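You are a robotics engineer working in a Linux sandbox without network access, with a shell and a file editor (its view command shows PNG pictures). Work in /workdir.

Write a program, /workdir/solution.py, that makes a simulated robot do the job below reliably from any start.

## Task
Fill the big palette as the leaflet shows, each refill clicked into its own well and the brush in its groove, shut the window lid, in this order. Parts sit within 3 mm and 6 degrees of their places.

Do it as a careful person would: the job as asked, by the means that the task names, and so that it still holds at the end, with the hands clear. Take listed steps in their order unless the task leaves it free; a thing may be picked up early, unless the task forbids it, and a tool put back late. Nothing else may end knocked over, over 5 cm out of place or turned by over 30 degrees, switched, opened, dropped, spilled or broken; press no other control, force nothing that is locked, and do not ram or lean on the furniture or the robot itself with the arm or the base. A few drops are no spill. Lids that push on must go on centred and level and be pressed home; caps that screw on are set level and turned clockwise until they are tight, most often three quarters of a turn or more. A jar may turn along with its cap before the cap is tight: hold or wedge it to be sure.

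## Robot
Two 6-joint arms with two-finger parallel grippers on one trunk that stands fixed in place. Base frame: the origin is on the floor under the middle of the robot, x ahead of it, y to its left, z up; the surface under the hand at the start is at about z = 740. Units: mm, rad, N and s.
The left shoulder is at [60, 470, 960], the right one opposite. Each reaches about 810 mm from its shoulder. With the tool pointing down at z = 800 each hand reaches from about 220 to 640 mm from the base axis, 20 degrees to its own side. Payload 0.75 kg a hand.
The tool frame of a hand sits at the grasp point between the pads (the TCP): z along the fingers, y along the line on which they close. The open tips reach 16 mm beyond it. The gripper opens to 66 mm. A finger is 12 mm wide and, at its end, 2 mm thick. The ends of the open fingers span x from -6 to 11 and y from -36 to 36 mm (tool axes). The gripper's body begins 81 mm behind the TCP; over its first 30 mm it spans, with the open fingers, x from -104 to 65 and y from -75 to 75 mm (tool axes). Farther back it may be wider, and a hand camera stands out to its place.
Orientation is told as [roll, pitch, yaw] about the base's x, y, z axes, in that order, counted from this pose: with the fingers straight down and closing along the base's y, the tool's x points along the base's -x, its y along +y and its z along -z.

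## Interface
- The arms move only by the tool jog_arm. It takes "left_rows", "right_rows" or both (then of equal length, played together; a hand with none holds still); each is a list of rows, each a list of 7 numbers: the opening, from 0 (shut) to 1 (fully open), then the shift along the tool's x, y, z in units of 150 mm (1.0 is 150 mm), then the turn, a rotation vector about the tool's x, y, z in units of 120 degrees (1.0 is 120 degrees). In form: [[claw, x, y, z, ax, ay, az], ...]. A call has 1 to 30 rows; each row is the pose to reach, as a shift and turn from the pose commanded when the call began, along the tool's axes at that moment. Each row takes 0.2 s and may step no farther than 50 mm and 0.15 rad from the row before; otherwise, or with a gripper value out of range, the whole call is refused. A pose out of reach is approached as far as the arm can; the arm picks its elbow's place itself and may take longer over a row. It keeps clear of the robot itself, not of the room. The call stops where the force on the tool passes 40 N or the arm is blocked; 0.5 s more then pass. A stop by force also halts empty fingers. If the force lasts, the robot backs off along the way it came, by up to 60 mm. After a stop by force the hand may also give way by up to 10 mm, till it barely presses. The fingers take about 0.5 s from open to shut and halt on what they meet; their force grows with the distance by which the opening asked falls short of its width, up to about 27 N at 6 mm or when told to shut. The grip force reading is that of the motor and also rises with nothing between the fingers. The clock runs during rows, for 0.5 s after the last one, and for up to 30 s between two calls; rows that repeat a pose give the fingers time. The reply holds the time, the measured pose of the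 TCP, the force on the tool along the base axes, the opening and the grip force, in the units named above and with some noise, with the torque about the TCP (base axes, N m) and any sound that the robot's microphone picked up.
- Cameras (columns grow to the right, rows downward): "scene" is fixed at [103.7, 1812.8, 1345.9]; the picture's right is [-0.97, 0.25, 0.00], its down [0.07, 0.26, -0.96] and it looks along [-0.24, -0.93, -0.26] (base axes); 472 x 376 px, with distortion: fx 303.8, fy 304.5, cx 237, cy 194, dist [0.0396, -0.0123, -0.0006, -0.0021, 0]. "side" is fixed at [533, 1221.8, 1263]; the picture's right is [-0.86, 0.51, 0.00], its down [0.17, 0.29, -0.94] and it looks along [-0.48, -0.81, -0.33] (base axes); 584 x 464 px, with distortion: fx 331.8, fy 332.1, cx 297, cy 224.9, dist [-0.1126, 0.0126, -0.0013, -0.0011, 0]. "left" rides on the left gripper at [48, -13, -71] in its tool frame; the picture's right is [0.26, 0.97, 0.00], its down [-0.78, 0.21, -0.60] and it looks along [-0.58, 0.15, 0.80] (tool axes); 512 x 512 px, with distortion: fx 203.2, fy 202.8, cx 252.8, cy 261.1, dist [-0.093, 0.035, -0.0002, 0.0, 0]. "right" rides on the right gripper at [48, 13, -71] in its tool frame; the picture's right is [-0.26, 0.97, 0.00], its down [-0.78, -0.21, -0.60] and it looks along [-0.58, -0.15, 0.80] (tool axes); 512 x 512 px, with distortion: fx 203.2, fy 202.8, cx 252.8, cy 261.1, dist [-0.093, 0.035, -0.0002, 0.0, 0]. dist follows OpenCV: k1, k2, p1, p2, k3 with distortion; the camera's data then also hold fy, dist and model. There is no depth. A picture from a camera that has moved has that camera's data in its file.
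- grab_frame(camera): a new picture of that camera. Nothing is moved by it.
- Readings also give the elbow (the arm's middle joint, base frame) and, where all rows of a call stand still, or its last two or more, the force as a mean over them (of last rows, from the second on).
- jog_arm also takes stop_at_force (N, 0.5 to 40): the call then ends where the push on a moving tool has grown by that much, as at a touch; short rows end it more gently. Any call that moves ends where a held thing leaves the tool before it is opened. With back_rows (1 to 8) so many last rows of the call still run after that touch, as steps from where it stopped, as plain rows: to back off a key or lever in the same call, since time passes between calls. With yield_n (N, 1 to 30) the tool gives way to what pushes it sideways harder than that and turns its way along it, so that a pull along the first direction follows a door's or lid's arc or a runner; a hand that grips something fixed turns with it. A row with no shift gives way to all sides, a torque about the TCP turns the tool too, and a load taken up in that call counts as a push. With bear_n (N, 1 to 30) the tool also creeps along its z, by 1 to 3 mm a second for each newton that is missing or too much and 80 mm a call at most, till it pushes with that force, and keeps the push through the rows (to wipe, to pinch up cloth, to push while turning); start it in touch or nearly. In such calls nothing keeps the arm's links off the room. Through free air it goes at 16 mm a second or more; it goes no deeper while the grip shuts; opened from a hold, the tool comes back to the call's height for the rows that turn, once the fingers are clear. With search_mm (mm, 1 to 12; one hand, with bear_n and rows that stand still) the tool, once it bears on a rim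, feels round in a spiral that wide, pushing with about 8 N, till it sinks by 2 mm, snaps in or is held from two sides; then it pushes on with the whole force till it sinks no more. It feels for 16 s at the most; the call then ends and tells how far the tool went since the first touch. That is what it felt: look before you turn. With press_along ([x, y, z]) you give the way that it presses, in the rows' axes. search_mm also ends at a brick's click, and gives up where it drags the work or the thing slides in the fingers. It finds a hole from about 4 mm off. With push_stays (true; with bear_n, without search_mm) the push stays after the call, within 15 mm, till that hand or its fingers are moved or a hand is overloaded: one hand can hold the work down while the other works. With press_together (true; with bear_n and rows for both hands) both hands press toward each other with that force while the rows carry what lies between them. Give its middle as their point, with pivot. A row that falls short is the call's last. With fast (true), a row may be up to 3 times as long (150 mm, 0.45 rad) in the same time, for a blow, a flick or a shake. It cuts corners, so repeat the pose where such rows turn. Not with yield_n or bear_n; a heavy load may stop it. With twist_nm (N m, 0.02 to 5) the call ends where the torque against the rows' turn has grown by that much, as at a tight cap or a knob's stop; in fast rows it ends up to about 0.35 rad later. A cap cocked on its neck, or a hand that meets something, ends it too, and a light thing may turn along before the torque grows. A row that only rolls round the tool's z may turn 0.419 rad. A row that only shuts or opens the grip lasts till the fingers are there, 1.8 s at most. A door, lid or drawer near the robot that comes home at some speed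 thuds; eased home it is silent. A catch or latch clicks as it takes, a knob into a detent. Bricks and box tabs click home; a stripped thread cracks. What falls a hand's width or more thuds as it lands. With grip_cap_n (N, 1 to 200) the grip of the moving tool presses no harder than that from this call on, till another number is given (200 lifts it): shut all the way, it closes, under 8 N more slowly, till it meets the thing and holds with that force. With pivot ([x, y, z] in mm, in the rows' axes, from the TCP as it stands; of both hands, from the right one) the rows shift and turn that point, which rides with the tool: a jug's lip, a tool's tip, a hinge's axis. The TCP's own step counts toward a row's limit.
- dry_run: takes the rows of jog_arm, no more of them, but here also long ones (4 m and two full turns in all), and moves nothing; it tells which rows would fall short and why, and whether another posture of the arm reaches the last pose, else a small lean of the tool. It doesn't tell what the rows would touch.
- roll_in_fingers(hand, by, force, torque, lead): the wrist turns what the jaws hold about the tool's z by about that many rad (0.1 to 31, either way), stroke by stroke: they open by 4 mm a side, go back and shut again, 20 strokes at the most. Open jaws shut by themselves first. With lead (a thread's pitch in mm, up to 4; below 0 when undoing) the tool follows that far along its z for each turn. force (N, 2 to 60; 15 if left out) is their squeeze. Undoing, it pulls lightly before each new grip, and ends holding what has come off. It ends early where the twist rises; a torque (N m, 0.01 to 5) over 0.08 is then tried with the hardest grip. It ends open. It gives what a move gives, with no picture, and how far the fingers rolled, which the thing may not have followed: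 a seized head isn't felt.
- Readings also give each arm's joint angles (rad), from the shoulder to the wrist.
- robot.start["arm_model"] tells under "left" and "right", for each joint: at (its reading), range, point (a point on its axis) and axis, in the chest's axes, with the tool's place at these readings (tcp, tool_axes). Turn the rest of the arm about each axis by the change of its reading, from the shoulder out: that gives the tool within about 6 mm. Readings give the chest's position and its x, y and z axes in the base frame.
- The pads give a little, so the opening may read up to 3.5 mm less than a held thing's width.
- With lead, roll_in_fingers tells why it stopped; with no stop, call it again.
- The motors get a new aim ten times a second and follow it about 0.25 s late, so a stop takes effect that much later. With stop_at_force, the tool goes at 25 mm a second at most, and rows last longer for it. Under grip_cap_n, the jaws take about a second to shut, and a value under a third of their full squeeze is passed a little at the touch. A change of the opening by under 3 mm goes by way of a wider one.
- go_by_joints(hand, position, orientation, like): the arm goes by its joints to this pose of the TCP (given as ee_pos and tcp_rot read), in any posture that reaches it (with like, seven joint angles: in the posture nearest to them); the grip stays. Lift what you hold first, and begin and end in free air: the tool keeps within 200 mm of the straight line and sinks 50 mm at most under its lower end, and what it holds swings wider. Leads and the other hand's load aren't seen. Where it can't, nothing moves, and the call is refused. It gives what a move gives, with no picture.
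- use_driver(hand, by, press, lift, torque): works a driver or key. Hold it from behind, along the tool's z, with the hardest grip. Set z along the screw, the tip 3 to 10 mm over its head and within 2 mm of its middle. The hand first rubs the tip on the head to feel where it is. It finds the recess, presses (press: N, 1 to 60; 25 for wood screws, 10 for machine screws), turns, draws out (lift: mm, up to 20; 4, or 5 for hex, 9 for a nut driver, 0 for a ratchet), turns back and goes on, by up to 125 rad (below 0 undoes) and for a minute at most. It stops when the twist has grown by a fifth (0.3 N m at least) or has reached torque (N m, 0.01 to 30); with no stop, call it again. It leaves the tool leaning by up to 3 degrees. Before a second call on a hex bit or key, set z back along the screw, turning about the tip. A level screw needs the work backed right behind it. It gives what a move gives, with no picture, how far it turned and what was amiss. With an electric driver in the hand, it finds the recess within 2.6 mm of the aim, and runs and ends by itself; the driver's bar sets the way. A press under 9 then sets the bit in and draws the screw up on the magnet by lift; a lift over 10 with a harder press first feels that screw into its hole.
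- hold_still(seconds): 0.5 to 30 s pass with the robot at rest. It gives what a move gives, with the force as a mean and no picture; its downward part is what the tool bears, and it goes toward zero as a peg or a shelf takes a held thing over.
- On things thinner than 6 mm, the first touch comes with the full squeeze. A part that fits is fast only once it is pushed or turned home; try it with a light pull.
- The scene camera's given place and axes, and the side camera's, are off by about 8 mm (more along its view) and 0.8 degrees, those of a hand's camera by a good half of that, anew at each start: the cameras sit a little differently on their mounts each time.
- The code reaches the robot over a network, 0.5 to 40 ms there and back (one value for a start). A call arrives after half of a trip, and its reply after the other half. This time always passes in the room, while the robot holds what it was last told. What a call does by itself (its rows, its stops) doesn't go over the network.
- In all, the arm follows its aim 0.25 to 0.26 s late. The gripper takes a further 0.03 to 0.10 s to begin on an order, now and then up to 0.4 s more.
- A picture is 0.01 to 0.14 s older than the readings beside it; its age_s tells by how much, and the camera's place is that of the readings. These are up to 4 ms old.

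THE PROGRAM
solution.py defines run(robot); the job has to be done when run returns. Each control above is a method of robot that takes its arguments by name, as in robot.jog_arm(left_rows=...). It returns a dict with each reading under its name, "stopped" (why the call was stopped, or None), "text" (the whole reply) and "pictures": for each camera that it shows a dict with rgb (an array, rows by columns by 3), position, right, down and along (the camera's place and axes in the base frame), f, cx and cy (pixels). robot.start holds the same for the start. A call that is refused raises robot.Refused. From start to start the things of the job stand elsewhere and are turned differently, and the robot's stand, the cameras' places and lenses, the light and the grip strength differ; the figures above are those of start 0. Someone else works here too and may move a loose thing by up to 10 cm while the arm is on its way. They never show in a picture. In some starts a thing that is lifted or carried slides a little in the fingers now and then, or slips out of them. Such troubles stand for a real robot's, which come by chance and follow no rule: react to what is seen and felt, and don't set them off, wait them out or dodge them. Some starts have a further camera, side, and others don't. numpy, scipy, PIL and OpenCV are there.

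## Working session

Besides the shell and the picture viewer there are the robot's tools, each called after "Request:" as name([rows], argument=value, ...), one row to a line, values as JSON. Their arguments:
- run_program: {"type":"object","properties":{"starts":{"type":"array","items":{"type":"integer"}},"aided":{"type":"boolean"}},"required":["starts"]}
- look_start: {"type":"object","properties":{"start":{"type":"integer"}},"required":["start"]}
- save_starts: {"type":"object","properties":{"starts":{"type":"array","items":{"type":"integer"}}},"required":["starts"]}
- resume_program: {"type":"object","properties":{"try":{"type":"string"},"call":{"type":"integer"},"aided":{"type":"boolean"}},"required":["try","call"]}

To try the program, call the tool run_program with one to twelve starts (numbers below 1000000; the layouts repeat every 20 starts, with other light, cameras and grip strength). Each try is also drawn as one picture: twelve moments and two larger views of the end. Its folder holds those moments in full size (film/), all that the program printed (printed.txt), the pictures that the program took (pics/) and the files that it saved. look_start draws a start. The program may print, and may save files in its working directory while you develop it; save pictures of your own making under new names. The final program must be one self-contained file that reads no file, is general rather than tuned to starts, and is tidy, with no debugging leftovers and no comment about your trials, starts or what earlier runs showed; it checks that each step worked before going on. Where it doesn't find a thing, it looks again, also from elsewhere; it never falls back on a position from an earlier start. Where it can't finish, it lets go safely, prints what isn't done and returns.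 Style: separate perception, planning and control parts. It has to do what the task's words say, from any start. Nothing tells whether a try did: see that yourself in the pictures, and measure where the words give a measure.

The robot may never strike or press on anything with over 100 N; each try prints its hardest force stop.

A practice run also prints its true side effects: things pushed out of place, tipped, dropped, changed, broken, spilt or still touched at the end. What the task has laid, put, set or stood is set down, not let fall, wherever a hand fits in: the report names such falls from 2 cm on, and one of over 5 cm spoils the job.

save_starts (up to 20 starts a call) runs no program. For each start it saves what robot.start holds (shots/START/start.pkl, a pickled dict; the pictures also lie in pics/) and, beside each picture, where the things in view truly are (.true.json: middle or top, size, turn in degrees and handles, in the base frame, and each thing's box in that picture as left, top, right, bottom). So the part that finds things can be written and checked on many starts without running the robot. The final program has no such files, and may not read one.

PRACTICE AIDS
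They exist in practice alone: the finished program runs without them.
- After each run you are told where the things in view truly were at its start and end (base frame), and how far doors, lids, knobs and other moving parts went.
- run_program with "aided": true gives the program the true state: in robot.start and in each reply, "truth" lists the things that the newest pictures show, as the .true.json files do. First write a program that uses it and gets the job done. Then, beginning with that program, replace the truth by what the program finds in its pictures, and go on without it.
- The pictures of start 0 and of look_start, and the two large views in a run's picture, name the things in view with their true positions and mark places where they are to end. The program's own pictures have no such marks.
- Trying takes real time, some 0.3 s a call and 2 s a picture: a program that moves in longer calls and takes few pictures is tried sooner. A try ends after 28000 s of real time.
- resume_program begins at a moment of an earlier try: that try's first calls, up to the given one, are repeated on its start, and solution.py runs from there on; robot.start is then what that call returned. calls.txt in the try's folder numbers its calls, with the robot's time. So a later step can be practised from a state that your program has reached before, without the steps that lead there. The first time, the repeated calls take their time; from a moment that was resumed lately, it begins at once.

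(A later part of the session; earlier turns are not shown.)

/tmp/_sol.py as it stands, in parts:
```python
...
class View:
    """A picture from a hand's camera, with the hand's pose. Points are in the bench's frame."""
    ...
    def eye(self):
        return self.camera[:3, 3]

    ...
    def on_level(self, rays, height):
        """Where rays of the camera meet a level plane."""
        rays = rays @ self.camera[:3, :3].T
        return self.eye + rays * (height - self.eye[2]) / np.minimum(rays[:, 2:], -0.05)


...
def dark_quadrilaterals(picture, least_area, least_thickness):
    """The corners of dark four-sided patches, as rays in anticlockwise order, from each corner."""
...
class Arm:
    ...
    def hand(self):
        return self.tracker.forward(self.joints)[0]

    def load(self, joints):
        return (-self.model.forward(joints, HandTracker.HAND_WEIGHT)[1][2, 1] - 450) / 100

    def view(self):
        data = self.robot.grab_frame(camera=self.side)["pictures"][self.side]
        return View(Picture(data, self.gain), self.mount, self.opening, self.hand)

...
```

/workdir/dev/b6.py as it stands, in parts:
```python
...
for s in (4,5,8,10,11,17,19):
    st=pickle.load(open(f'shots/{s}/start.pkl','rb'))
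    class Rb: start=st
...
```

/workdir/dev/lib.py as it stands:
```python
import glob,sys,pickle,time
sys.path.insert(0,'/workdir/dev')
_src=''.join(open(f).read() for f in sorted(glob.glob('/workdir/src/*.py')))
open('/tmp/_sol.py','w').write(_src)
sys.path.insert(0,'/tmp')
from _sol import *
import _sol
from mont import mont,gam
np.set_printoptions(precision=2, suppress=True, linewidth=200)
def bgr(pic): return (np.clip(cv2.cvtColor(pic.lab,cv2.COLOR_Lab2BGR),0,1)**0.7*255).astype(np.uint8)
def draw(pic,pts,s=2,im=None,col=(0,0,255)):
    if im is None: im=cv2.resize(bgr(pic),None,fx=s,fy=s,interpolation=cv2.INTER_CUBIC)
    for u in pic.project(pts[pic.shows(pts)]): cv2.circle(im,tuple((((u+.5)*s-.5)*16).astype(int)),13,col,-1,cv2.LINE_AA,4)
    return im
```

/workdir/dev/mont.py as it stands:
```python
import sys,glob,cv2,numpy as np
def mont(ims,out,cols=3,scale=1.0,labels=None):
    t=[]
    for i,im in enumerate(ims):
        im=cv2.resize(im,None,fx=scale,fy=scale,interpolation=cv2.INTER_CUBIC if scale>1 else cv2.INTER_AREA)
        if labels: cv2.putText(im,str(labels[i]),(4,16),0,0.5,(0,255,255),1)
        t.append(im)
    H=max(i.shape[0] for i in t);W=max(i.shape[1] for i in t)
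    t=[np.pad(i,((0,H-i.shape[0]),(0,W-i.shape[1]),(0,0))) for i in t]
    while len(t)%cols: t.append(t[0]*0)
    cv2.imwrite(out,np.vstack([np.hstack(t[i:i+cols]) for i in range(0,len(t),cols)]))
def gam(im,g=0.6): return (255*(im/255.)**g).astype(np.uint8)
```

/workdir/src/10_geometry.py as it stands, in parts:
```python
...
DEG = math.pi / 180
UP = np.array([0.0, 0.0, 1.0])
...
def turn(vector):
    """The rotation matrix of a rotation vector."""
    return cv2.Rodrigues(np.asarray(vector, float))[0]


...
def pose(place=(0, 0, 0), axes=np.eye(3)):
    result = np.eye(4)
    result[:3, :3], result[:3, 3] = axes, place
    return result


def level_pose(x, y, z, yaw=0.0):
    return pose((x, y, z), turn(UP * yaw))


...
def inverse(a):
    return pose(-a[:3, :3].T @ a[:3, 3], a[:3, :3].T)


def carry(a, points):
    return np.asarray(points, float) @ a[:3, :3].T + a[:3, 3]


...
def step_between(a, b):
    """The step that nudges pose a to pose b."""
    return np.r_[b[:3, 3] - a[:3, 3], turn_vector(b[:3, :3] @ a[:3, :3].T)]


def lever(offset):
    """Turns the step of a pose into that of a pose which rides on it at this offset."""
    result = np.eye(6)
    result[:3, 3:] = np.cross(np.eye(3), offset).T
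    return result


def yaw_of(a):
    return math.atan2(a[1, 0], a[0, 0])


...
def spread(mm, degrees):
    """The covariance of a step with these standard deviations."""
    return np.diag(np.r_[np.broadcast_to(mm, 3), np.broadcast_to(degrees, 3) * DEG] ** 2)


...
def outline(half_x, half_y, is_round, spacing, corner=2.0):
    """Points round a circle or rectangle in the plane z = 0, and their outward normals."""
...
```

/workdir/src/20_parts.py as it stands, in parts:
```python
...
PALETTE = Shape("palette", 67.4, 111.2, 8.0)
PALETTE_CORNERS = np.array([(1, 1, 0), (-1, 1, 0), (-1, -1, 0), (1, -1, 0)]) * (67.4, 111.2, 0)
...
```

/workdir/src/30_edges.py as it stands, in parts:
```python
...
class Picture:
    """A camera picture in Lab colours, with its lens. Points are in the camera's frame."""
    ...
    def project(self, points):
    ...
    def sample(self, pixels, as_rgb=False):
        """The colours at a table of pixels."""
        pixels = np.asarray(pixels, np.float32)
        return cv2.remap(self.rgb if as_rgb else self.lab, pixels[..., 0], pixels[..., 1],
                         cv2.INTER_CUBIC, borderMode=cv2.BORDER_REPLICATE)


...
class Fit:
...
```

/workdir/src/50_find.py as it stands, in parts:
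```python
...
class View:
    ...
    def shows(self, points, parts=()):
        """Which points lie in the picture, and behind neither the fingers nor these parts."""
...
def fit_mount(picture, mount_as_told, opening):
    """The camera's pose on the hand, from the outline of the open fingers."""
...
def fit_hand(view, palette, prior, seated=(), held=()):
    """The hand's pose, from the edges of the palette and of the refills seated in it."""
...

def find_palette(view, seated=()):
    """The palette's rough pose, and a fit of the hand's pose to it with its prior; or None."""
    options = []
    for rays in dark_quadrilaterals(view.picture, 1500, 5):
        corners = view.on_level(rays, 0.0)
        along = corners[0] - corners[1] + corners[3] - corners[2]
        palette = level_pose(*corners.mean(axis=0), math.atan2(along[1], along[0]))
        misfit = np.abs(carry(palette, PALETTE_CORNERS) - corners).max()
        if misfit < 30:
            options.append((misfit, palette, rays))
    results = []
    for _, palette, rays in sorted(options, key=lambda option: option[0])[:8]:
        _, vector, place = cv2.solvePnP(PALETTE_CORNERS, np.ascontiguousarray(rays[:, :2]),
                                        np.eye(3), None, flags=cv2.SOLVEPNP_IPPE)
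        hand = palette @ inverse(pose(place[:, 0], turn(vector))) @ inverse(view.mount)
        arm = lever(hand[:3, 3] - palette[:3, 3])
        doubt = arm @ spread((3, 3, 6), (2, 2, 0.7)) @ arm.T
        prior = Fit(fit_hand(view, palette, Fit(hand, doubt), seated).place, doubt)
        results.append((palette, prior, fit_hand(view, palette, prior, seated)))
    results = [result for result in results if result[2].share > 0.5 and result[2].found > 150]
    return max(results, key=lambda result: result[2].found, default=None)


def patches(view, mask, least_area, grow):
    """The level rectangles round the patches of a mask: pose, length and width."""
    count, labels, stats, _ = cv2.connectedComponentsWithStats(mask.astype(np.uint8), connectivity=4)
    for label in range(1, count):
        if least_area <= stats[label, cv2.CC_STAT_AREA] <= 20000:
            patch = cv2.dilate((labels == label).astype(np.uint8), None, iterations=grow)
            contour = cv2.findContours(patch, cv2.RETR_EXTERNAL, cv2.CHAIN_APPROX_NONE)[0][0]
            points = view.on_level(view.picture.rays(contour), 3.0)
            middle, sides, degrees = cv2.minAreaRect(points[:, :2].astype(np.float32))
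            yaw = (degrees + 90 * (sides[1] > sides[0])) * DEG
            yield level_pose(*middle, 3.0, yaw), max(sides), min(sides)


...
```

Request:
run_program(starts=[1,7,13,17,12], aided=true)

```text
start 1: the program crashed; ended at 10 s after 7 calls; force stops 0; side effects: none; picture: runs/014_start1/film.png
truly, at the start (base frame, mm): pink eye brush middle [375.0, -380.0, 761.0], turned 0.0 degrees; pearl highlighter refill middle [375.0, 122.0, 759.0], turned -90.0 degrees; gold highlighter refill middle [285.0, 55.0, 759.0], turned -90.0 degrees; copper highlighter refill middle [465.0, 122.0, 759.0], turned -90.0 degrees; rose highlighter refill middle [465.0, 55.0, 759.0], turned -90.0 degrees; lilac highlighter refill middle [285.0, 122.0, 759.0], turned -90.0 degrees; bronze highlighter refill middle [375.0, 55.0, 759.0], turned -90.0 degrees; ivory eyeshadow refill middle [375.0, -322.0, 759.0], turned 90.0 degrees; peach eyeshadow refill middle [409.0, -262.0, 759.0], turned 90.0 degrees; cherry eyeshadow refill middle [443.0, -322.0, 759.0], turned 90.0 degrees; plum eyeshadow refill middle [273.0, -262.0, 759.0], turned 90.0 degrees; navy eyeshadow refill middle [307.0, -322.0, 759.0], turned 90.0 degrees; moss eyeshadow refill middle [477.0, -262.0, 759.0], turned 90.0 degrees; charcoal eyeshadow refill middle [341.0, -262.0, 759.0], turned 90.0 degrees; window lid middle [445.0, -110.0, 750.0], turned to 180.0 degrees (shut 0.0, open 180.0); big refill palette middle [307.0, -110.0, 754.0], turned -90.0 degrees
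truly, at the end (base frame, mm): pink eye brush middle [375.0, -380.0, 761.0], turned 0.0 degrees; pearl highlighter refill middle [375.0, 122.0, 759.0], turned -90.0 degrees; gold highlighter refill middle [285.0, 55.0, 759.0], turned -90.0 degrees; copper highlighter refill middle [465.0, 122.0, 759.0], turned -90.0 degrees; rose highlighter refill middle [465.0, 55.0, 759.0], turned -90.0 degrees; lilac highlighter refill middle [285.0, 122.0, 759.0], turned -90.0 degrees; bronze highlighter refill middle [375.0, 55.0, 759.0], turned -90.0 degrees; ivory eyeshadow refill middle [375.0, -322.0, 759.0], turned 90.0 degrees; peach eyeshadow refill middle [409.0, -262.0, 759.0], turned 90.0 degrees; cherry eyeshadow refill middle [443.0, -322.0, 759.0], turned 90.0 degrees; plum eyeshadow refill middle [273.0, -262.0, 759.0], turned 90.0 degrees; navy eyeshadow refill middle [307.0, -322.0, 759.0], turned 90.0 degrees; moss eyeshadow refill middle [477.0, -262.0, 759.0], turned 90.0 degrees; charcoal eyeshadow refill middle [341.0, -262.0, 759.0], turned 90.0 degrees; window lid middle [445.0, -110.0, 750.0], turned to 180.0 degrees (shut 0.0, open 180.0); big refill palette middle [307.0, -110.0, 754.0], turned -90.0 degrees
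truly, parts that move: window lid turns from 0 (shut) to 180 (open) degrees: 180 at the start, 180 to 180 on the way, 180 at the end
right mount 116 pal None 0.2
right mount 112 pal None 0.1
right mount 116 pal None 0.3
Traceback (most recent call last):
  File "solution.py", line 1054, in run
    R.move(view_down_on(R.model.shoulder,carry(pal,(x,y,0)),140));look(R,pal,'side')
                                         ~~~~~^^^^^^^^^^^^^
  File "solution.py", line 52, in carry
    return np.asarray(points, float) @ a[:3, :3].T + a[:3, 3]
                                       ~^^^^^^^^
TypeError: 'NoneType' object is not subscriptable

start 7: the program crashed; ended at 11 s after 7 calls; force stops 0; side effects: none; picture: runs/014_start7/film.png
truly, at the start (base frame, mm): pink eye brush middle [425.0, -430.0, 761.0], turned 0.0 degrees; pearl highlighter refill middle [425.0, 72.0, 759.0], turned -90.0 degrees; gold highlighter refill middle [335.0, 5.0, 759.0], turned -90.0 degrees; copper highlighter refill middle [515.0, 72.0, 759.0], turned -90.0 degrees; rose highlighter refill middle [515.0, 5.0, 759.0], turned -90.0 degrees; lilac highlighter refill middle [335.0, 72.0, 759.0], turned -90.0 degrees; bronze highlighter refill middle [425.0, 5.0, 759.0], turned -90.0 degrees; ivory eyeshadow refill middle [425.0, -372.0, 759.0], turned 90.0 degrees; peach eyeshadow refill middle [459.0, -312.0, 759.0], turned 90.0 degrees; cherry eyeshadow refill middle [493.0, -372.0, 759.0], turned 90.0 degrees; plum eyeshadow refill middle [323.0, -312.0, 759.0], turned 90.0 degrees; navy eyeshadow refill middle [357.0, -372.0, 759.0], turned 90.0 degrees; moss eyeshadow refill middle [527.0, -312.0, 759.0], turned 90.0 degrees; charcoal eyeshadow refill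 middle [391.0, -312.0, 759.0], turned 90.0 degrees; window lid middle [495.0, -160.0, 750.0], turned to 180.0 degrees (shut 0.0, open 180.0); big refill palette middle [357.0, -160.0, 754.0], turned -90.0 degrees
truly, at the end (base frame, mm): pink eye brush middle [425.0, -430.0, 761.0], turned 0.0 degrees; pearl highlighter refill middle [425.0, 72.0, 759.0], turned -90.0 degrees; gold highlighter refill middle [335.0, 5.0, 759.0], turned -90.0 degrees; copper highlighter refill middle [515.0, 72.0, 759.0], turned -90.0 degrees; rose highlighter refill middle [515.0, 5.0, 759.0], turned -90.0 degrees; lilac highlighter refill middle [335.0, 72.0, 759.0], turned -90.0 degrees; bronze highlighter refill middle [425.0, 5.0, 759.0], turned -90.0 degrees; ivory eyeshadow refill middle [425.0, -372.0, 759.0], turned 90.0 degrees; peach eyeshadow refill middle [459.0, -312.0, 759.0], turned 90.0 degrees; cherry eyeshadow refill middle [493.0, -372.0, 759.0], turned 90.0 degrees; plum eyeshadow refill middle [323.0, -312.0, 759.0], turned 90.0 degrees; navy eyeshadow refill middle [357.0, -372.0, 759.0], turned 90.0 degrees; moss eyeshadow refill middle [527.0, -312.0, 759.0], turned 90.0 degrees; charcoal eyeshadow refill middle [391.0, -312.0, 759.0], turned 90.0 degrees; window lid middle [495.0, -160.0, 750.0], turned to 180.0 degrees (shut 0.0, open 180.0); big refill palette middle [357.0, -160.0, 754.0], turned -90.0 degrees
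truly, parts that move: window lid turns from 0 (shut) to 180 (open) degrees: 180 at the start, 180 to 180 on the way, 180 at the end
right mount 109 pal None 0.1
right mount 113 pal None 0.1
right mount 105 pal None 0.1
Traceback (most recent call last):
  File "solution.py", line 1054, in run
    R.move(view_down_on(R.model.shoulder,carry(pal,(x,y,0)),140));look(R,pal,'side')
                                         ~~~~~^^^^^^^^^^^^^
  File "solution.py", line 52, in carry
    return np.asarray(points, float) @ a[:3, :3].T + a[:3, 3]
                                       ~^^^^^^^^
TypeError: 'NoneType' object is not subscriptable

start 13: the program ran to its end; ended at 35 s after 20 calls; force stops 0; side effects: none; picture: runs/014_start13/film.png
truly, at the start (base frame, mm): pink eye brush middle [375.0, -330.0, 761.0], turned 0.0 degrees; pearl highlighter refill middle [375.0, 172.0, 759.0], turned -90.0 degrees; gold highlighter refill middle [285.0, 105.0, 759.0], turned -90.0 degrees; copper highlighter refill middle [465.0, 172.0, 759.0], turned -90.0 degrees; rose highlighter refill middle [465.0, 105.0, 759.0], turned -90.0 degrees; lilac highlighter refill middle [285.0, 172.0, 759.0], turned -90.0 degrees; bronze highlighter refill middle [375.0, 105.0, 759.0], turned -90.0 degrees; ivory eyeshadow refill middle [375.0, -272.0, 759.0], turned 90.0 degrees; peach eyeshadow refill middle [409.0, -212.0, 759.0], turned 90.0 degrees; cherry eyeshadow refill middle [443.0, -272.0, 759.0], turned 90.0 degrees; navy eyeshadow refill middle [307.0, -272.0, 759.0], turned 90.0 degrees; moss eyeshadow refill middle [477.0, -212.0, 759.0], turned 90.0 degrees; charcoal eyeshadow refill middle [341.0, -212.0, 759.0], turned 90.0 degrees; window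 lid middle [445.0, -60.0, 750.0], turned to 180.0 degrees (shut 0.0, open 180.0); big refill palette middle [307.0, -60.0, 754.0], turned -90.0 degrees; beige work board middle [375.0, -60.0, 750.0], turned -90.0 degrees
truly, at the end (base frame, mm): pink eye brush middle [375.0, -330.0, 761.0], turned 0.0 degrees; pearl highlighter refill middle [375.0, 172.0, 759.0], turned -90.0 degrees; gold highlighter refill middle [285.0, 105.0, 759.0], turned -90.0 degrees; copper highlighter refill middle [465.0, 172.0, 759.0], turned -90.0 degrees; rose highlighter refill middle [465.0, 105.0, 759.0], turned -90.0 degrees; lilac highlighter refill middle [285.0, 172.0, 759.0], turned -90.0 degrees; bronze highlighter refill middle [375.0, 105.0, 759.0], turned -90.0 degrees; ivory eyeshadow refill middle [375.0, -272.0, 759.0], turned 90.0 degrees; peach eyeshadow refill middle [409.0, -212.0, 759.0], turned 90.0 degrees; cherry eyeshadow refill middle [443.0, -272.0, 759.0], turned 90.0 degrees; plum eyeshadow refill middle [273.0, -212.0, 759.0], turned 90.0 degrees; navy eyeshadow refill middle [307.0, -272.0, 759.0], turned 90.0 degrees; moss eyeshadow refill middle [477.0, -212.0, 759.0], turned 90.0 degrees; charcoal eyeshadow refill middle [341.0, -212.0, 759.0], turned 90.0 degrees; window lid middle [445.0, -60.0, 750.0], turned to 180.0 degrees (shut 0.0, open 180.0); beige work board middle [375.0, -60.0, 750.0], turned -90.0 degrees
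truly, parts that move: window lid turns from 0 (shut) to 180 (open) degrees: 180 at the start, 180 to 180 on the way, 180 at the end
right mount 116 pal (602, 640, array([306.4, -58.4]), -4.1) 1.9
 gain [1.2, 1.32, 1.5] [-10.6   8.9  -1.7   0.   -0.   -0.5]
side 271 289 [-6.1 -0.3  1.4  0.4 -0.1 -0.3]
side 32 32 [-0.1 -0.   0.3  0.1  0.1  0. ]
brush 0 0 [0. 0. 0. 0. 0. 0.]
leaf 0 0 [0. 0. 0. 0. 0. 0.]
leaf 0 0 [0. 0. 0. 0. 0. 0.]
left mount 116 pal (435, 569, array([305.1, -63.3]), 9.1) 3.8
 gain [1.41, 1.46, 1.55] [-4.5 27.6  0.9  0.  -0.  -6.6]
side 128 187 [-1.2  2.8  0.2 -0.3 -0.2  0. ]
side 0 0 [0. 0. 0. 0. 0. 0.]

start 17: the program ran to its end; ended at 37 s after 26 calls; force stops 0; side effects: none; picture: runs/014_start17/film.png
truly, at the start (base frame, mm): pink eye brush middle [475.0, -380.0, 761.0], turned 0.0 degrees; pearl highlighter refill middle [475.0, 122.0, 759.0], turned -90.0 degrees; gold highlighter refill middle [385.0, 55.0, 759.0], turned -90.0 degrees; copper highlighter refill middle [565.0, 122.0, 759.0], turned -90.0 degrees; rose highlighter refill middle [565.0, 55.0, 759.0], turned -90.0 degrees; lilac highlighter refill middle [385.0, 122.0, 759.0], turned -90.0 degrees; bronze highlighter refill middle [475.0, 55.0, 759.0], turned -90.0 degrees; ivory eyeshadow refill middle [475.0, -322.0, 759.0], turned 90.0 degrees; peach eyeshadow refill middle [509.0, -262.0, 759.0], turned 90.0 degrees; cherry eyeshadow refill middle [543.0, -322.0, 759.0], turned 90.0 degrees; plum eyeshadow refill middle [373.0, -262.0, 759.0], turned 90.0 degrees; navy eyeshadow refill middle [407.0, -322.0, 759.0], turned 90.0 degrees; moss eyeshadow refill middle [577.0, -262.0, 759.0], turned 90.0 degrees; charcoal eyeshadow refill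 middle [441.0, -262.0, 759.0], turned 90.0 degrees; window lid middle [545.0, -110.0, 750.0], turned to 180.0 degrees (shut 0.0, open 180.0); big refill palette middle [407.0, -110.0, 754.0], turned -90.0 degrees
truly, at the end (base frame, mm): pink eye brush middle [475.0, -380.0, 761.0], turned 0.0 degrees; pearl highlighter refill middle [475.0, 122.0, 759.0], turned -90.0 degrees; gold highlighter refill middle [385.0, 55.0, 759.0], turned -90.0 degrees; copper highlighter refill middle [565.0, 122.0, 759.0], turned -90.0 degrees; rose highlighter refill middle [565.0, 55.0, 759.0], turned -90.0 degrees; lilac highlighter refill middle [385.0, 122.0, 759.0], turned -90.0 degrees; bronze highlighter refill middle [475.0, 55.0, 759.0], turned -90.0 degrees; ivory eyeshadow refill middle [475.0, -322.0, 759.0], turned 90.0 degrees; peach eyeshadow refill middle [509.0, -262.0, 759.0], turned 90.0 degrees; cherry eyeshadow refill middle [543.0, -322.0, 759.0], turned 90.0 degrees; plum eyeshadow refill middle [373.0, -262.0, 759.0], turned 90.0 degrees; navy eyeshadow refill middle [407.0, -322.0, 759.0], turned 90.0 degrees; moss eyeshadow refill middle [577.0, -262.0, 759.0], turned 90.0 degrees; charcoal eyeshadow refill middle [441.0, -262.0, 759.0], turned 90.0 degrees; window lid middle [545.0, -110.0, 750.0], turned to 180.0 degrees (shut 0.0, open 180.0); beige work board middle [475.0, -110.0, 750.0], turned -90.0 degrees
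truly, parts that move: window lid turns from 0 (shut) to 180 (open) degrees: 180 at the start, 180 to 180 on the way, 180 at the end
right mount 111 pal None 0.9
right mount 113 pal (540, 634, array([ 398.1, -128.8]), 2.2) 0.8
 gain [1.26, 1.33, 1.43] [-18.8 -13.7  -1.2   0.1  -0.   -0.5]
side 192 198 [10.6  1.3  0.9  0.5  0.2 -0.4]
side 10 10 [ 0.1 -0.1 -0.  -0.  -0.  -0. ]
brush 0 0 [0. 0. 0. 0. 0. 0.]
leaf 0 0 [0. 0. 0. 0. 0. 0.]
leaf 0 0 [0. 0. 0. 0. 0. 0.]
left mount 116 pal None 0.1
left mount 115 pal None 0.4
left mount 114 pal (360, 425, array([ 400.6, -115.4]), 2.5) 0.7
 gain [1.05, 1.11, 1.2] [-27.5 -34.3   4.    0.1  -0.1   0.1]
side 121 177 [ 4.7  8.8  1.4 -0.3  0.4  0.6]
side 7 8 [ 0.1 -0.1  0.  -0.   0.   0. ]

start 12: the program ran to its end; ended at 34 s after 20 calls; force stops 0; side effects: none; picture: runs/014_start12/film.png
truly, at the start (base frame, mm): pink eye brush middle [375.0, -330.0, 761.0], turned 0.0 degrees; pearl highlighter refill middle [375.0, 172.0, 759.0], turned -90.0 degrees; gold highlighter refill middle [285.0, 105.0, 759.0], turned -90.0 degrees; copper highlighter refill middle [465.0, 172.0, 759.0], turned -90.0 degrees; rose highlighter refill middle [465.0, 105.0, 759.0], turned -90.0 degrees; lilac highlighter refill middle [285.0, 172.0, 759.0], turned -90.0 degrees; bronze highlighter refill middle [375.0, 105.0, 759.0], turned -90.0 degrees; ivory eyeshadow refill middle [375.0, -272.0, 759.0], turned 90.0 degrees; peach eyeshadow refill middle [409.0, -212.0, 759.0], turned 90.0 degrees; cherry eyeshadow refill middle [443.0, -272.0, 759.0], turned 90.0 degrees; plum eyeshadow refill middle [273.0, -212.0, 759.0], turned 90.0 degrees; navy eyeshadow refill middle [307.0, -272.0, 759.0], turned 90.0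 degrees; moss eyeshadow refill middle [477.0, -212.0, 759.0], turned 90.0 degrees; charcoal eyeshadow refill middle [341.0, -212.0, 759.0], turned 90.0 degrees; window lid middle [445.0, -60.0, 750.0], turned to 180.0 degrees (shut 0.0, open 180.0); big refill palette middle [307.0, -60.0, 754.0], turned -90.0 degrees
truly, at the end (base frame, mm): pink eye brush middle [375.0, -330.0, 761.0], turned 0.0 degrees; pearl highlighter refill middle [375.0, 172.0, 759.0], turned -90.0 degrees; gold highlighter refill middle [285.0, 105.0, 759.0], turned -90.0 degrees; copper highlighter refill middle [465.0, 172.0, 759.0], turned -90.0 degrees; rose highlighter refill middle [465.0, 105.0, 759.0], turned -90.0 degrees; lilac highlighter refill middle [285.0, 172.0, 759.0], turned -90.0 degrees; bronze highlighter refill middle [375.0, 105.0, 759.0], turned -90.0 degrees; ivory eyeshadow refill middle [375.0, -272.0, 759.0], turned 90.0 degrees; peach eyeshadow refill middle [409.0, -212.0, 759.0], turned 90.0 degrees; cherry eyeshadow refill middle [443.0, -272.0, 759.0], turned 90.0 degrees; plum eyeshadow refill middle [273.0, -212.0, 759.0], turned 90.0 degrees; navy eyeshadow refill middle [307.0, -272.0, 759.0], turned 90.0 degrees; moss eyeshadow refill middle [477.0, -212.0, 759.0], turned 90.0 degrees; charcoal eyeshadow refill middle [341.0, -212.0, 759.0], turned 90.0 degrees; window lid middle [445.0, -60.0, 750.0], turned to 180.0 degrees (shut 0.0, open 180.0); beige work board middle [375.0, -60.0, 750.0], turned -90.0 degrees
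truly, parts that move: window lid turns from 0 (shut) to 180 (open) degrees: 180 at the start, 180 to 180 on the way, 180 at the end
right mount 115 pal (611, 641, array([316. , -39.2]), -1.6) 1.0
 gain [1.08, 1.12, 1.21] [12.4 17.4  1.8 -0.1  0.   0.1]
side 219 228 [-1.5  2.5 -0.7 -0.1  0.4  0. ]
side 14 14 [ 0.  -1.2 -0.1 -0.1 -0.1 -0. ]
brush 0 0 [0. 0. 0. 0. 0. 0.]
leaf 0 0 [0. 0. 0. 0. 0. 0.]
leaf 0 0 [0. 0. 0. 0. 0. 0.]
left mount 115 pal (404, 577, array([308.6, -44.6]), 0.7) 3.3
 gain [1.18, 1.26, 1.37] [ 3.6 21.3  2.2 -0.  -0.  -0.9]
side 183 254 [ 2.8  2.1 -0.3 -0.3  0.1  0.1]
side 20 21 [ 0.2  2.  -0.3  0.  -0.1  0. ]
```

```bash
cd /workdir; cat >> dev/lib.py <<'E'
def views(run):
    for l in pickle.load(open(f'/workdir/runs/{run}/log.pkl','rb')):
        if l[0]=='view':
            v=View(Picture(l[3],l[4]),l[5],l[6],l[7]);v.tag,v.side,v.pal,v.extra=l[1],l[2],l[8],l[9:];yield v
def im8(v): return (v.picture.rgb[...,::-1]*255).astype(np.uint8)
E
cat > dev/b8.py <<'E'
from lib import *
V=[v for s in (1,7,17) for v in views(f'014_start{s}') if v.tag=='pal']
mont([im8(v) for v in V],'v/a.png',6,.5,[f'{v.side[0]} {v.hand[:3,3].round()}' for v in V])
E
python dev/b8.py
```

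```text
(no output)
```

View /workdir/v/a.png

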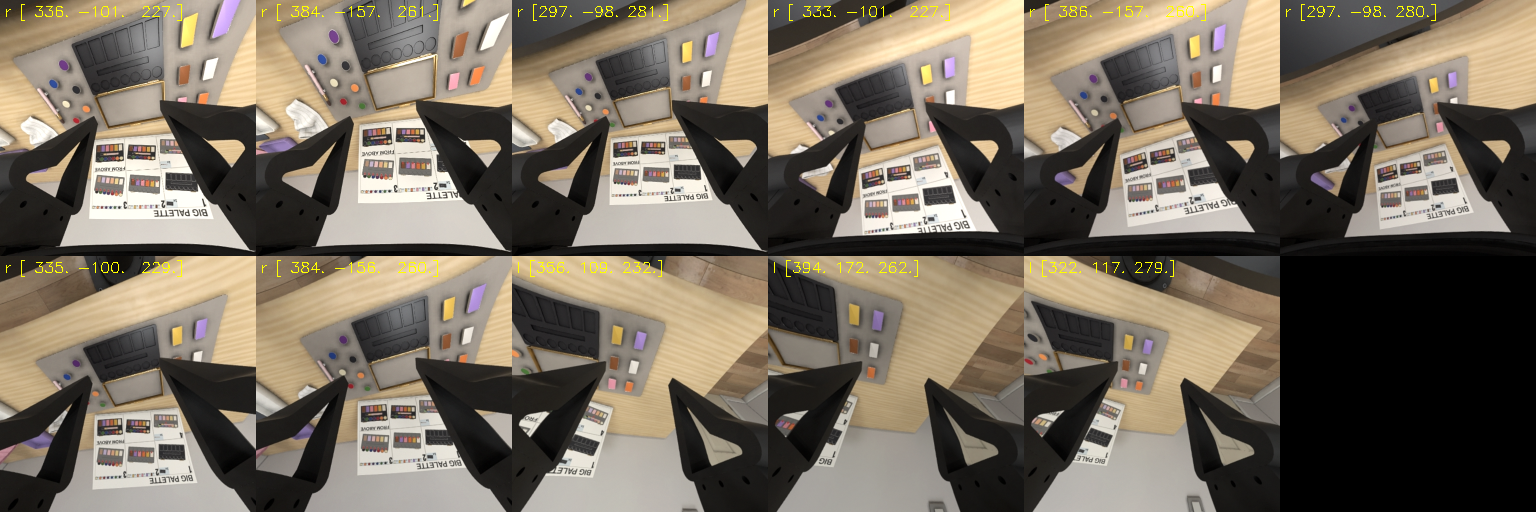

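```bash
cd /workdir; cat > dev/b8.py <<'E'
from lib import *
V=[v for s in (1,7,17) for v in views(f'014_start{s}') if v.tag=='pal']
for v in V[:7]:
    o=[]
    for rays in dark_quadrilaterals(v.picture,1500,5):
        c=v.on_level(rays,0.);al=c[0]-c[1]+c[3]-c[2];p=level_pose(*c.mean(0),math.atan2(al[1],al[0]));m=np.abs(carry(p,PALETTE_CORNERS)-c).max()
        if m<60 and abs(yaw_of(p))<.5:
            _,vec,pl=cv2.solvePnP(PALETTE_CORNERS,np.ascontiguousarray(rays[:,:2]),np.eye(3),None,flags=cv2.SOLVEPNP_IPPE)
            hand=p@inverse(pose(pl[:,0],turn(vec)))@inverse(v.mount);o.append((round(m),(step_between(v.hand,hand)/[1,1,1,DEG,DEG,DEG]).round().astype(int).tolist()))
    print(np.percentile(v.picture.rgb.max(2),90).round(2),o[:1],o[len(o)//2:len(o)//2+1],o[-1:],len(o))
E
python dev/b8.py
```

```text
0.97 [(56, [-90, 133, -110, -40, -22, 8])] [(42, [73, -135, -140, 44, 26, 2])] [(56, [533, -384, 404, 43, 67, 3])] 6
0.91 [(57, [107, 4, 327, -7, 26, 5])] [(56, [853, 65, 373, -9, 88, 8])] [(57, [-135, 113, 240, -3, 4, -3])] 3
0.9 [(60, [-83, 168, -145, -43, -18, 5])] [(54, [144, -117, -192, 38, 45, 8])] [(46, [138, -21, 447, 0, 31, 3])] 8
1.0 [] [] [] 0
0.93 [(56, [-58, 147, -130, -41, -14, 3])] [(51, [97, -226, -146, 60, 26, 1])] [(45, [113, -165, -163, 48, 35, 2])] 3
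0.86 [] [] [] 0
0.89 [(59, [-44, 120, -119, -36, -14, 1])] [(60, [-96, -64, -137, 11, -28, 5])] [(24, [-35, -34, 56, 7, 1, 0])] 3
```

```bash
cd /workdir; cat > dev/b8.py <<'E'
from lib import *
V=[v for s in (1,7,17) for v in views(f'014_start{s}') if v.tag=='pal'];ims=[]
for v in (V[2],V[3],V[4]):
    im=im8(v).copy()
    for rays in dark_quadrilaterals(v.picture,1500,5): cv2.polylines(im,[v.picture.project(rays).astype(np.int32)],True,(0,0,255))
    ims.append(im[:300])
for v in (V[2],V[3],V[4]):
    value = cv2.GaussianBlur(v.picture.rgb.max(axis=2), (0, 0), 0.6);ims.append(cv2.applyColorMap((value*255).astype(np.uint8),cv2.COLORMAP_JET)[:300])
mont(ims,'v/a.png',3,1)
E
python dev/b8.py
```

```text
(no output)
```

View /workdir/v/a.png

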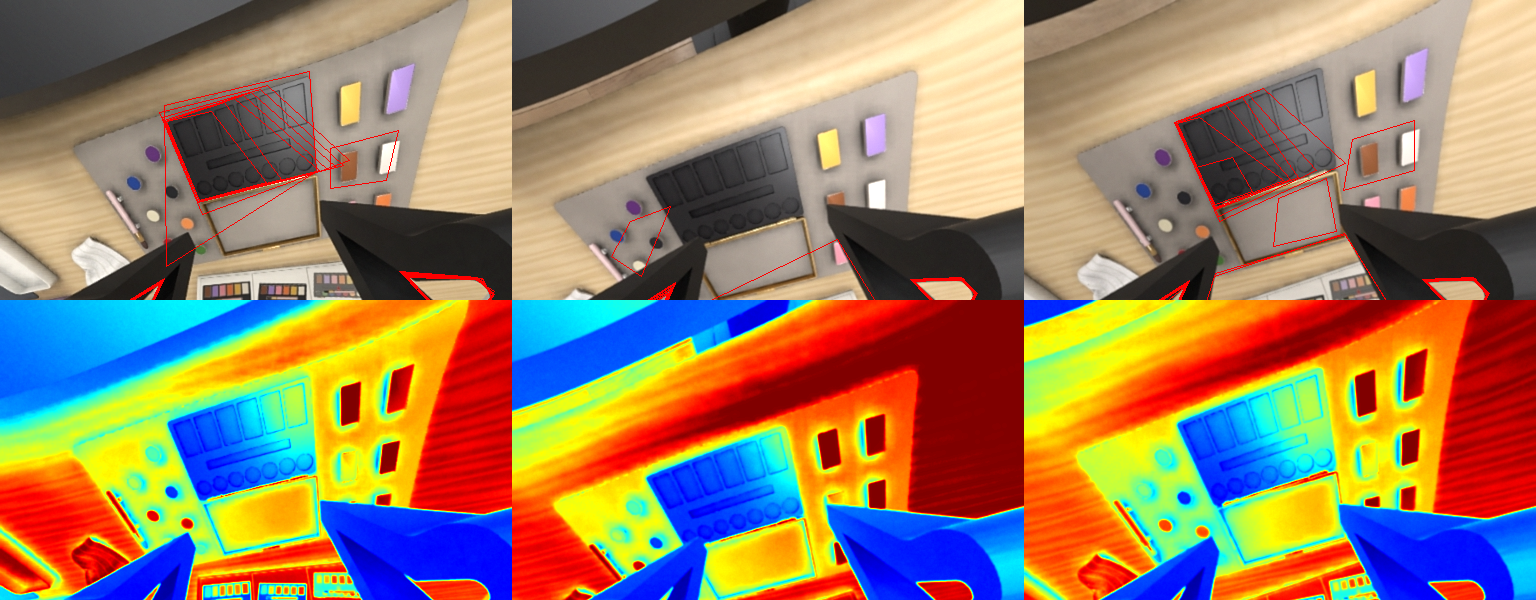

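```bash
cd /workdir; python - <<'E'
p='/workdir/src/50_find.py';s=open(p).read()
i=s.index('def find_palette');j=s.index('def patches')
s=s[:i]+'''def palette_guesses(view, count=3, pitch=3.0, half=130):
    """The level poses at which a dark outline of the palette's size shows best, from above."""
    steps = np.arange(-half, half + 1) * pitch
    grid = np.stack([*np.meshgrid(steps, steps), np.zeros((len(steps),) * 2)], axis=-1)
    grid += view.eye * (1, 1, 0)
    light = view.picture.sample(view.picture.project(carry(inverse(view.camera), grid)))[..., 0]
    shown = view.shows(grid.reshape(-1, 3)).reshape(light.shape).astype(np.uint8)
    slopes = np.array(np.gradient(cv2.GaussianBlur(light, (0, 0), 0.7))[::-1])
    slopes *= cv2.erode(shown, None, iterations=2) / np.sqrt((slopes ** 2).sum(axis=0) + 9)
    slopes = [cv2.GaussianBlur(slope, (0, 0), 1.2) for slope in slopes]
    points, outward = PALETTE.outline(pitch)
    yaws, scores, reach = np.arange(-90, 90, 4) * DEG, [], int(135 / pitch)
    for yaw in yaws:
        kernel, axes = np.zeros((2 * reach + 1, 2 * reach + 1, 3), np.float32), turn(UP * yaw).T
        columns, rows, _ = np.rint(points @ axes / pitch).astype(int).T + reach
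        kernel[rows, columns] = outward @ axes
        scores.append(sum(cv2.filter2D(slopes[k], -1, kernel[..., k].copy(),
                                       borderType=cv2.BORDER_CONSTANT) for k in (0, 1)))
    best, best_yaw = np.max(scores, axis=0), yaws[np.argmax(scores, axis=0)]
    for _ in range(count):
        peak = np.unravel_index(best.argmax(), best.shape)
        best[np.linalg.norm(grid - grid[peak], axis=-1) < 20] = -np.inf
        yield from (level_pose(*grid[peak], best_yaw[peak] + flip) for flip in (0, math.pi))


def find_palette(view, seated=()):
    """The palette's rough pose, and a fit of the hand's pose to it with its prior; or None."""
    results = []
    for palette in palette_guesses(view):
        placed = [replace(part, place=palette @ part.seat) for part in seated]
        arm, hand = lever(view.hand[:3, 3] - palette[:3, 3]), view.hand
        for mm, degrees in (((4, 4, 10), (3, 3, 2)), ((2, 2, 5), (2, 2, 0.7))):
            prior = Fit(hand, arm @ spread(mm, degrees) @ arm.T)
            fit = fit_hand(view, palette, prior, placed)
            hand = fit.place
        if fit.share > 0.55 and fit.found > 200:
            results.append((palette, prior, fit))
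    return max(results, key=lambda result: result[2].share, default=None)


'''+s[j:]
open(p,'w').write(s)
E
cat > dev/b8.py <<'E'
from lib import *
V=[v for s in (1,7,17,13,12) for v in views(f'014_start{s}') if v.tag=='pal']
for s in range(20):
    st=pickle.load(open(f'shots/{s}/start.pkl','rb'))
    class Rb: start=st
    for h in('left','right'):
        A=Arm(Rb,h);v=View(Picture(st['pictures'][h],A.gain),A.mount,66,A.hand);v.mount=fit_mount(v.picture,A.mount,66).place;v.side=h+str(s);V.append(v)
F=_sol.fit_hand
for v in V:
    log=[]
    def f(*a): r=F(*a);log.append(r);return r
    _sol.fit_hand=f
    t=time.time();r=find_palette(v);print(v.side,r and r[0][:2,3].round().astype(int),r and r[2].found,' '.join('%.2f'%x.share for x in log[1::2]),end=' | ' if V.index(v)%2==0 else '\n')
print(time.time()-t)
E
python dev/b8.py
```

```text
Traceback (most recent call last):
  File "/workdir/dev/b8.py", line 8, in <module>
    F=_sol.fit_hand
      ^^^^
NameError: name '_sol' is not defined
```

```bash
cd /workdir; sed -i 's/^from lib import \*/from lib import *\nimport _sol/; s/V.index(v)%2/[id(x) for x in V].index(id(v))%2/' dev/b8.py; python dev/b8.py
```

```text
right [ 290 -109] 591 0.92 0.34 0.22 0.24 0.21 0.27 | right [ 292 -105] 491 0.98 0.37 0.47 0.34 0.26 0.36
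right [ 286 -110] 546 0.85 0.32 0.85 0.35 0.22 0.20 | right [ 369 -176] 431 0.73 0.32 0.49 0.28 0.40 0.21
right [ 364 -182] 571 0.89 0.27 0.43 0.27 0.54 0.30 | right [ 374 -198] 422 0.73 0.32 0.42 0.25 0.73 0.33
right [ 399 -127] 441 0.81 0.32 0.59 0.30 0.59 0.31 | right [ 394 -127] 540 0.85 0.29 0.56 0.30 0.40 0.23
left [ 402 -112] 347 0.78 0.39 0.49 0.25 0.34 0.23 | left [ 405 -111] 244 0.77 0.40 0.47 0.30 0.29 0.20
left [ 399 -116] 358 0.85 0.22 0.33 0.32 0.39 0.28 | right [296 -59] 597 0.93 0.35 0.93 0.34 0.23 0.18
left [303 -62] 435 0.76 0.36 0.49 0.30 0.58 0.32 | right [308 -39] 610 0.95 0.38 0.95 0.34 0.17 0.20
left [305 -45] 403 0.70 0.34 0.46 0.27 0.48 0.27 | left0 [308 -74] 373 0.70 0.34 0.70 0.42 0.47 0.23
right0 None None 0.16 0.20 0.26 0.24 0.18 0.20 | left1 [ 324 -105] 412 0.74 0.31 0.74 0.43 0.23 0.23
right1 [ 293 -106] 395 0.89 0.41 0.15 0.17 0.25 0.38 | left2 [323 -36] 410 0.74 0.32 0.50 0.21 0.15 0.18
right2 [303 -70] 497 0.89 0.42 0.89 0.39 0.70 0.32 | left3 [317 -49] 372 0.69 0.29 0.70 0.31 0.23 0.23
right3 [303 -16] 451 0.86 0.41 0.86 0.34 0.86 0.37 | left4 [ 312 -106] 420 0.71 0.34 0.48 0.27 0.53 0.24
right4 [304 -98] 247 0.96 0.50 0.48 0.44 0.17 0.19 | left5 [344 -71] 452 0.76 0.27 0.46 0.25 0.53 0.27
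right5 [350 -92] 513 0.90 0.36 0.63 0.30 0.57 0.28 | left6 [308 -43] 460 0.84 0.29 0.39 0.46 0.52 0.29
right6 None None 0.16 0.18 0.97 0.54 0.21 0.19 | left7 [ 359 -122] 343 0.80 0.30 0.26 0.27 0.33 0.31
right7 [ 349 -197] 443 0.85 0.40 0.53 0.33 0.45 0.31 | left8 [ 298 -137] 409 0.73 0.33 0.37 0.27 0.49 0.22
right8 [ 297 -169] 539 0.90 0.39 0.90 0.40 0.27 0.23 | left9 [308 -58] 369 0.74 0.35 0.37 0.41 0.46 0.28
right9 [325 -54] 510 0.90 0.31 0.90 0.38 0.56 0.31 | left10 [335 -60] 411 0.72 0.31 0.72 0.34 0.51 0.23
right10 [297 -81] 494 0.80 0.35 0.80 0.35 0.29 0.29 | left11 [320 -67] 455 0.76 0.36 0.40 0.33 0.53 0.29
right11 [323 -80] 405 0.90 0.36 0.25 0.37 0.23 0.26 | left12 [304 -44] 401 0.71 0.28 0.71 0.27 0.47 0.18
right12 [322 -55] 204 0.96 0.49 0.26 0.12 0.32 0.17 | left13 [302 -70] 358 0.36 0.36 0.76 0.38 0.21 0.28
right13 None None 0.15 0.18 0.27 0.25 0.40 0.32 | left14 [301 -34] 474 0.84 0.31 0.38 0.31 0.20 0.26
right14 [314 -74] 451 0.82 0.32 0.82 0.36 0.51 0.26 | left15 [ 301 -172] 247 0.35 0.34 0.26 0.25 0.69 0.32
right15 [ 318 -187] 518 0.92 0.42 0.92 0.42 0.73 0.36 | left16 [318 -53] 490 0.80 0.35 0.27 0.48 0.52 0.30
right16 None None 0.28 0.23 0.17 0.26 0.25 0.26 | left17 [ 398 -112] 402 0.83 0.31 0.39 0.28 0.24 0.23
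right17 [ 384 -129] 487 0.87 0.38 0.64 0.26 0.56 0.31 | left18 [312 -55] 406 0.75 0.32 0.75 0.37 0.49 0.21
right18 [303 -52] 477 0.93 0.47 0.21 0.22 0.21 0.21 | left19 [347 -64] 422 0.74 0.31 0.40 0.32 0.49 0.25
right19 [365 -59] 519 0.91 0.39 0.69 0.28 0.30 0.31 | 2.6384847164154053
```

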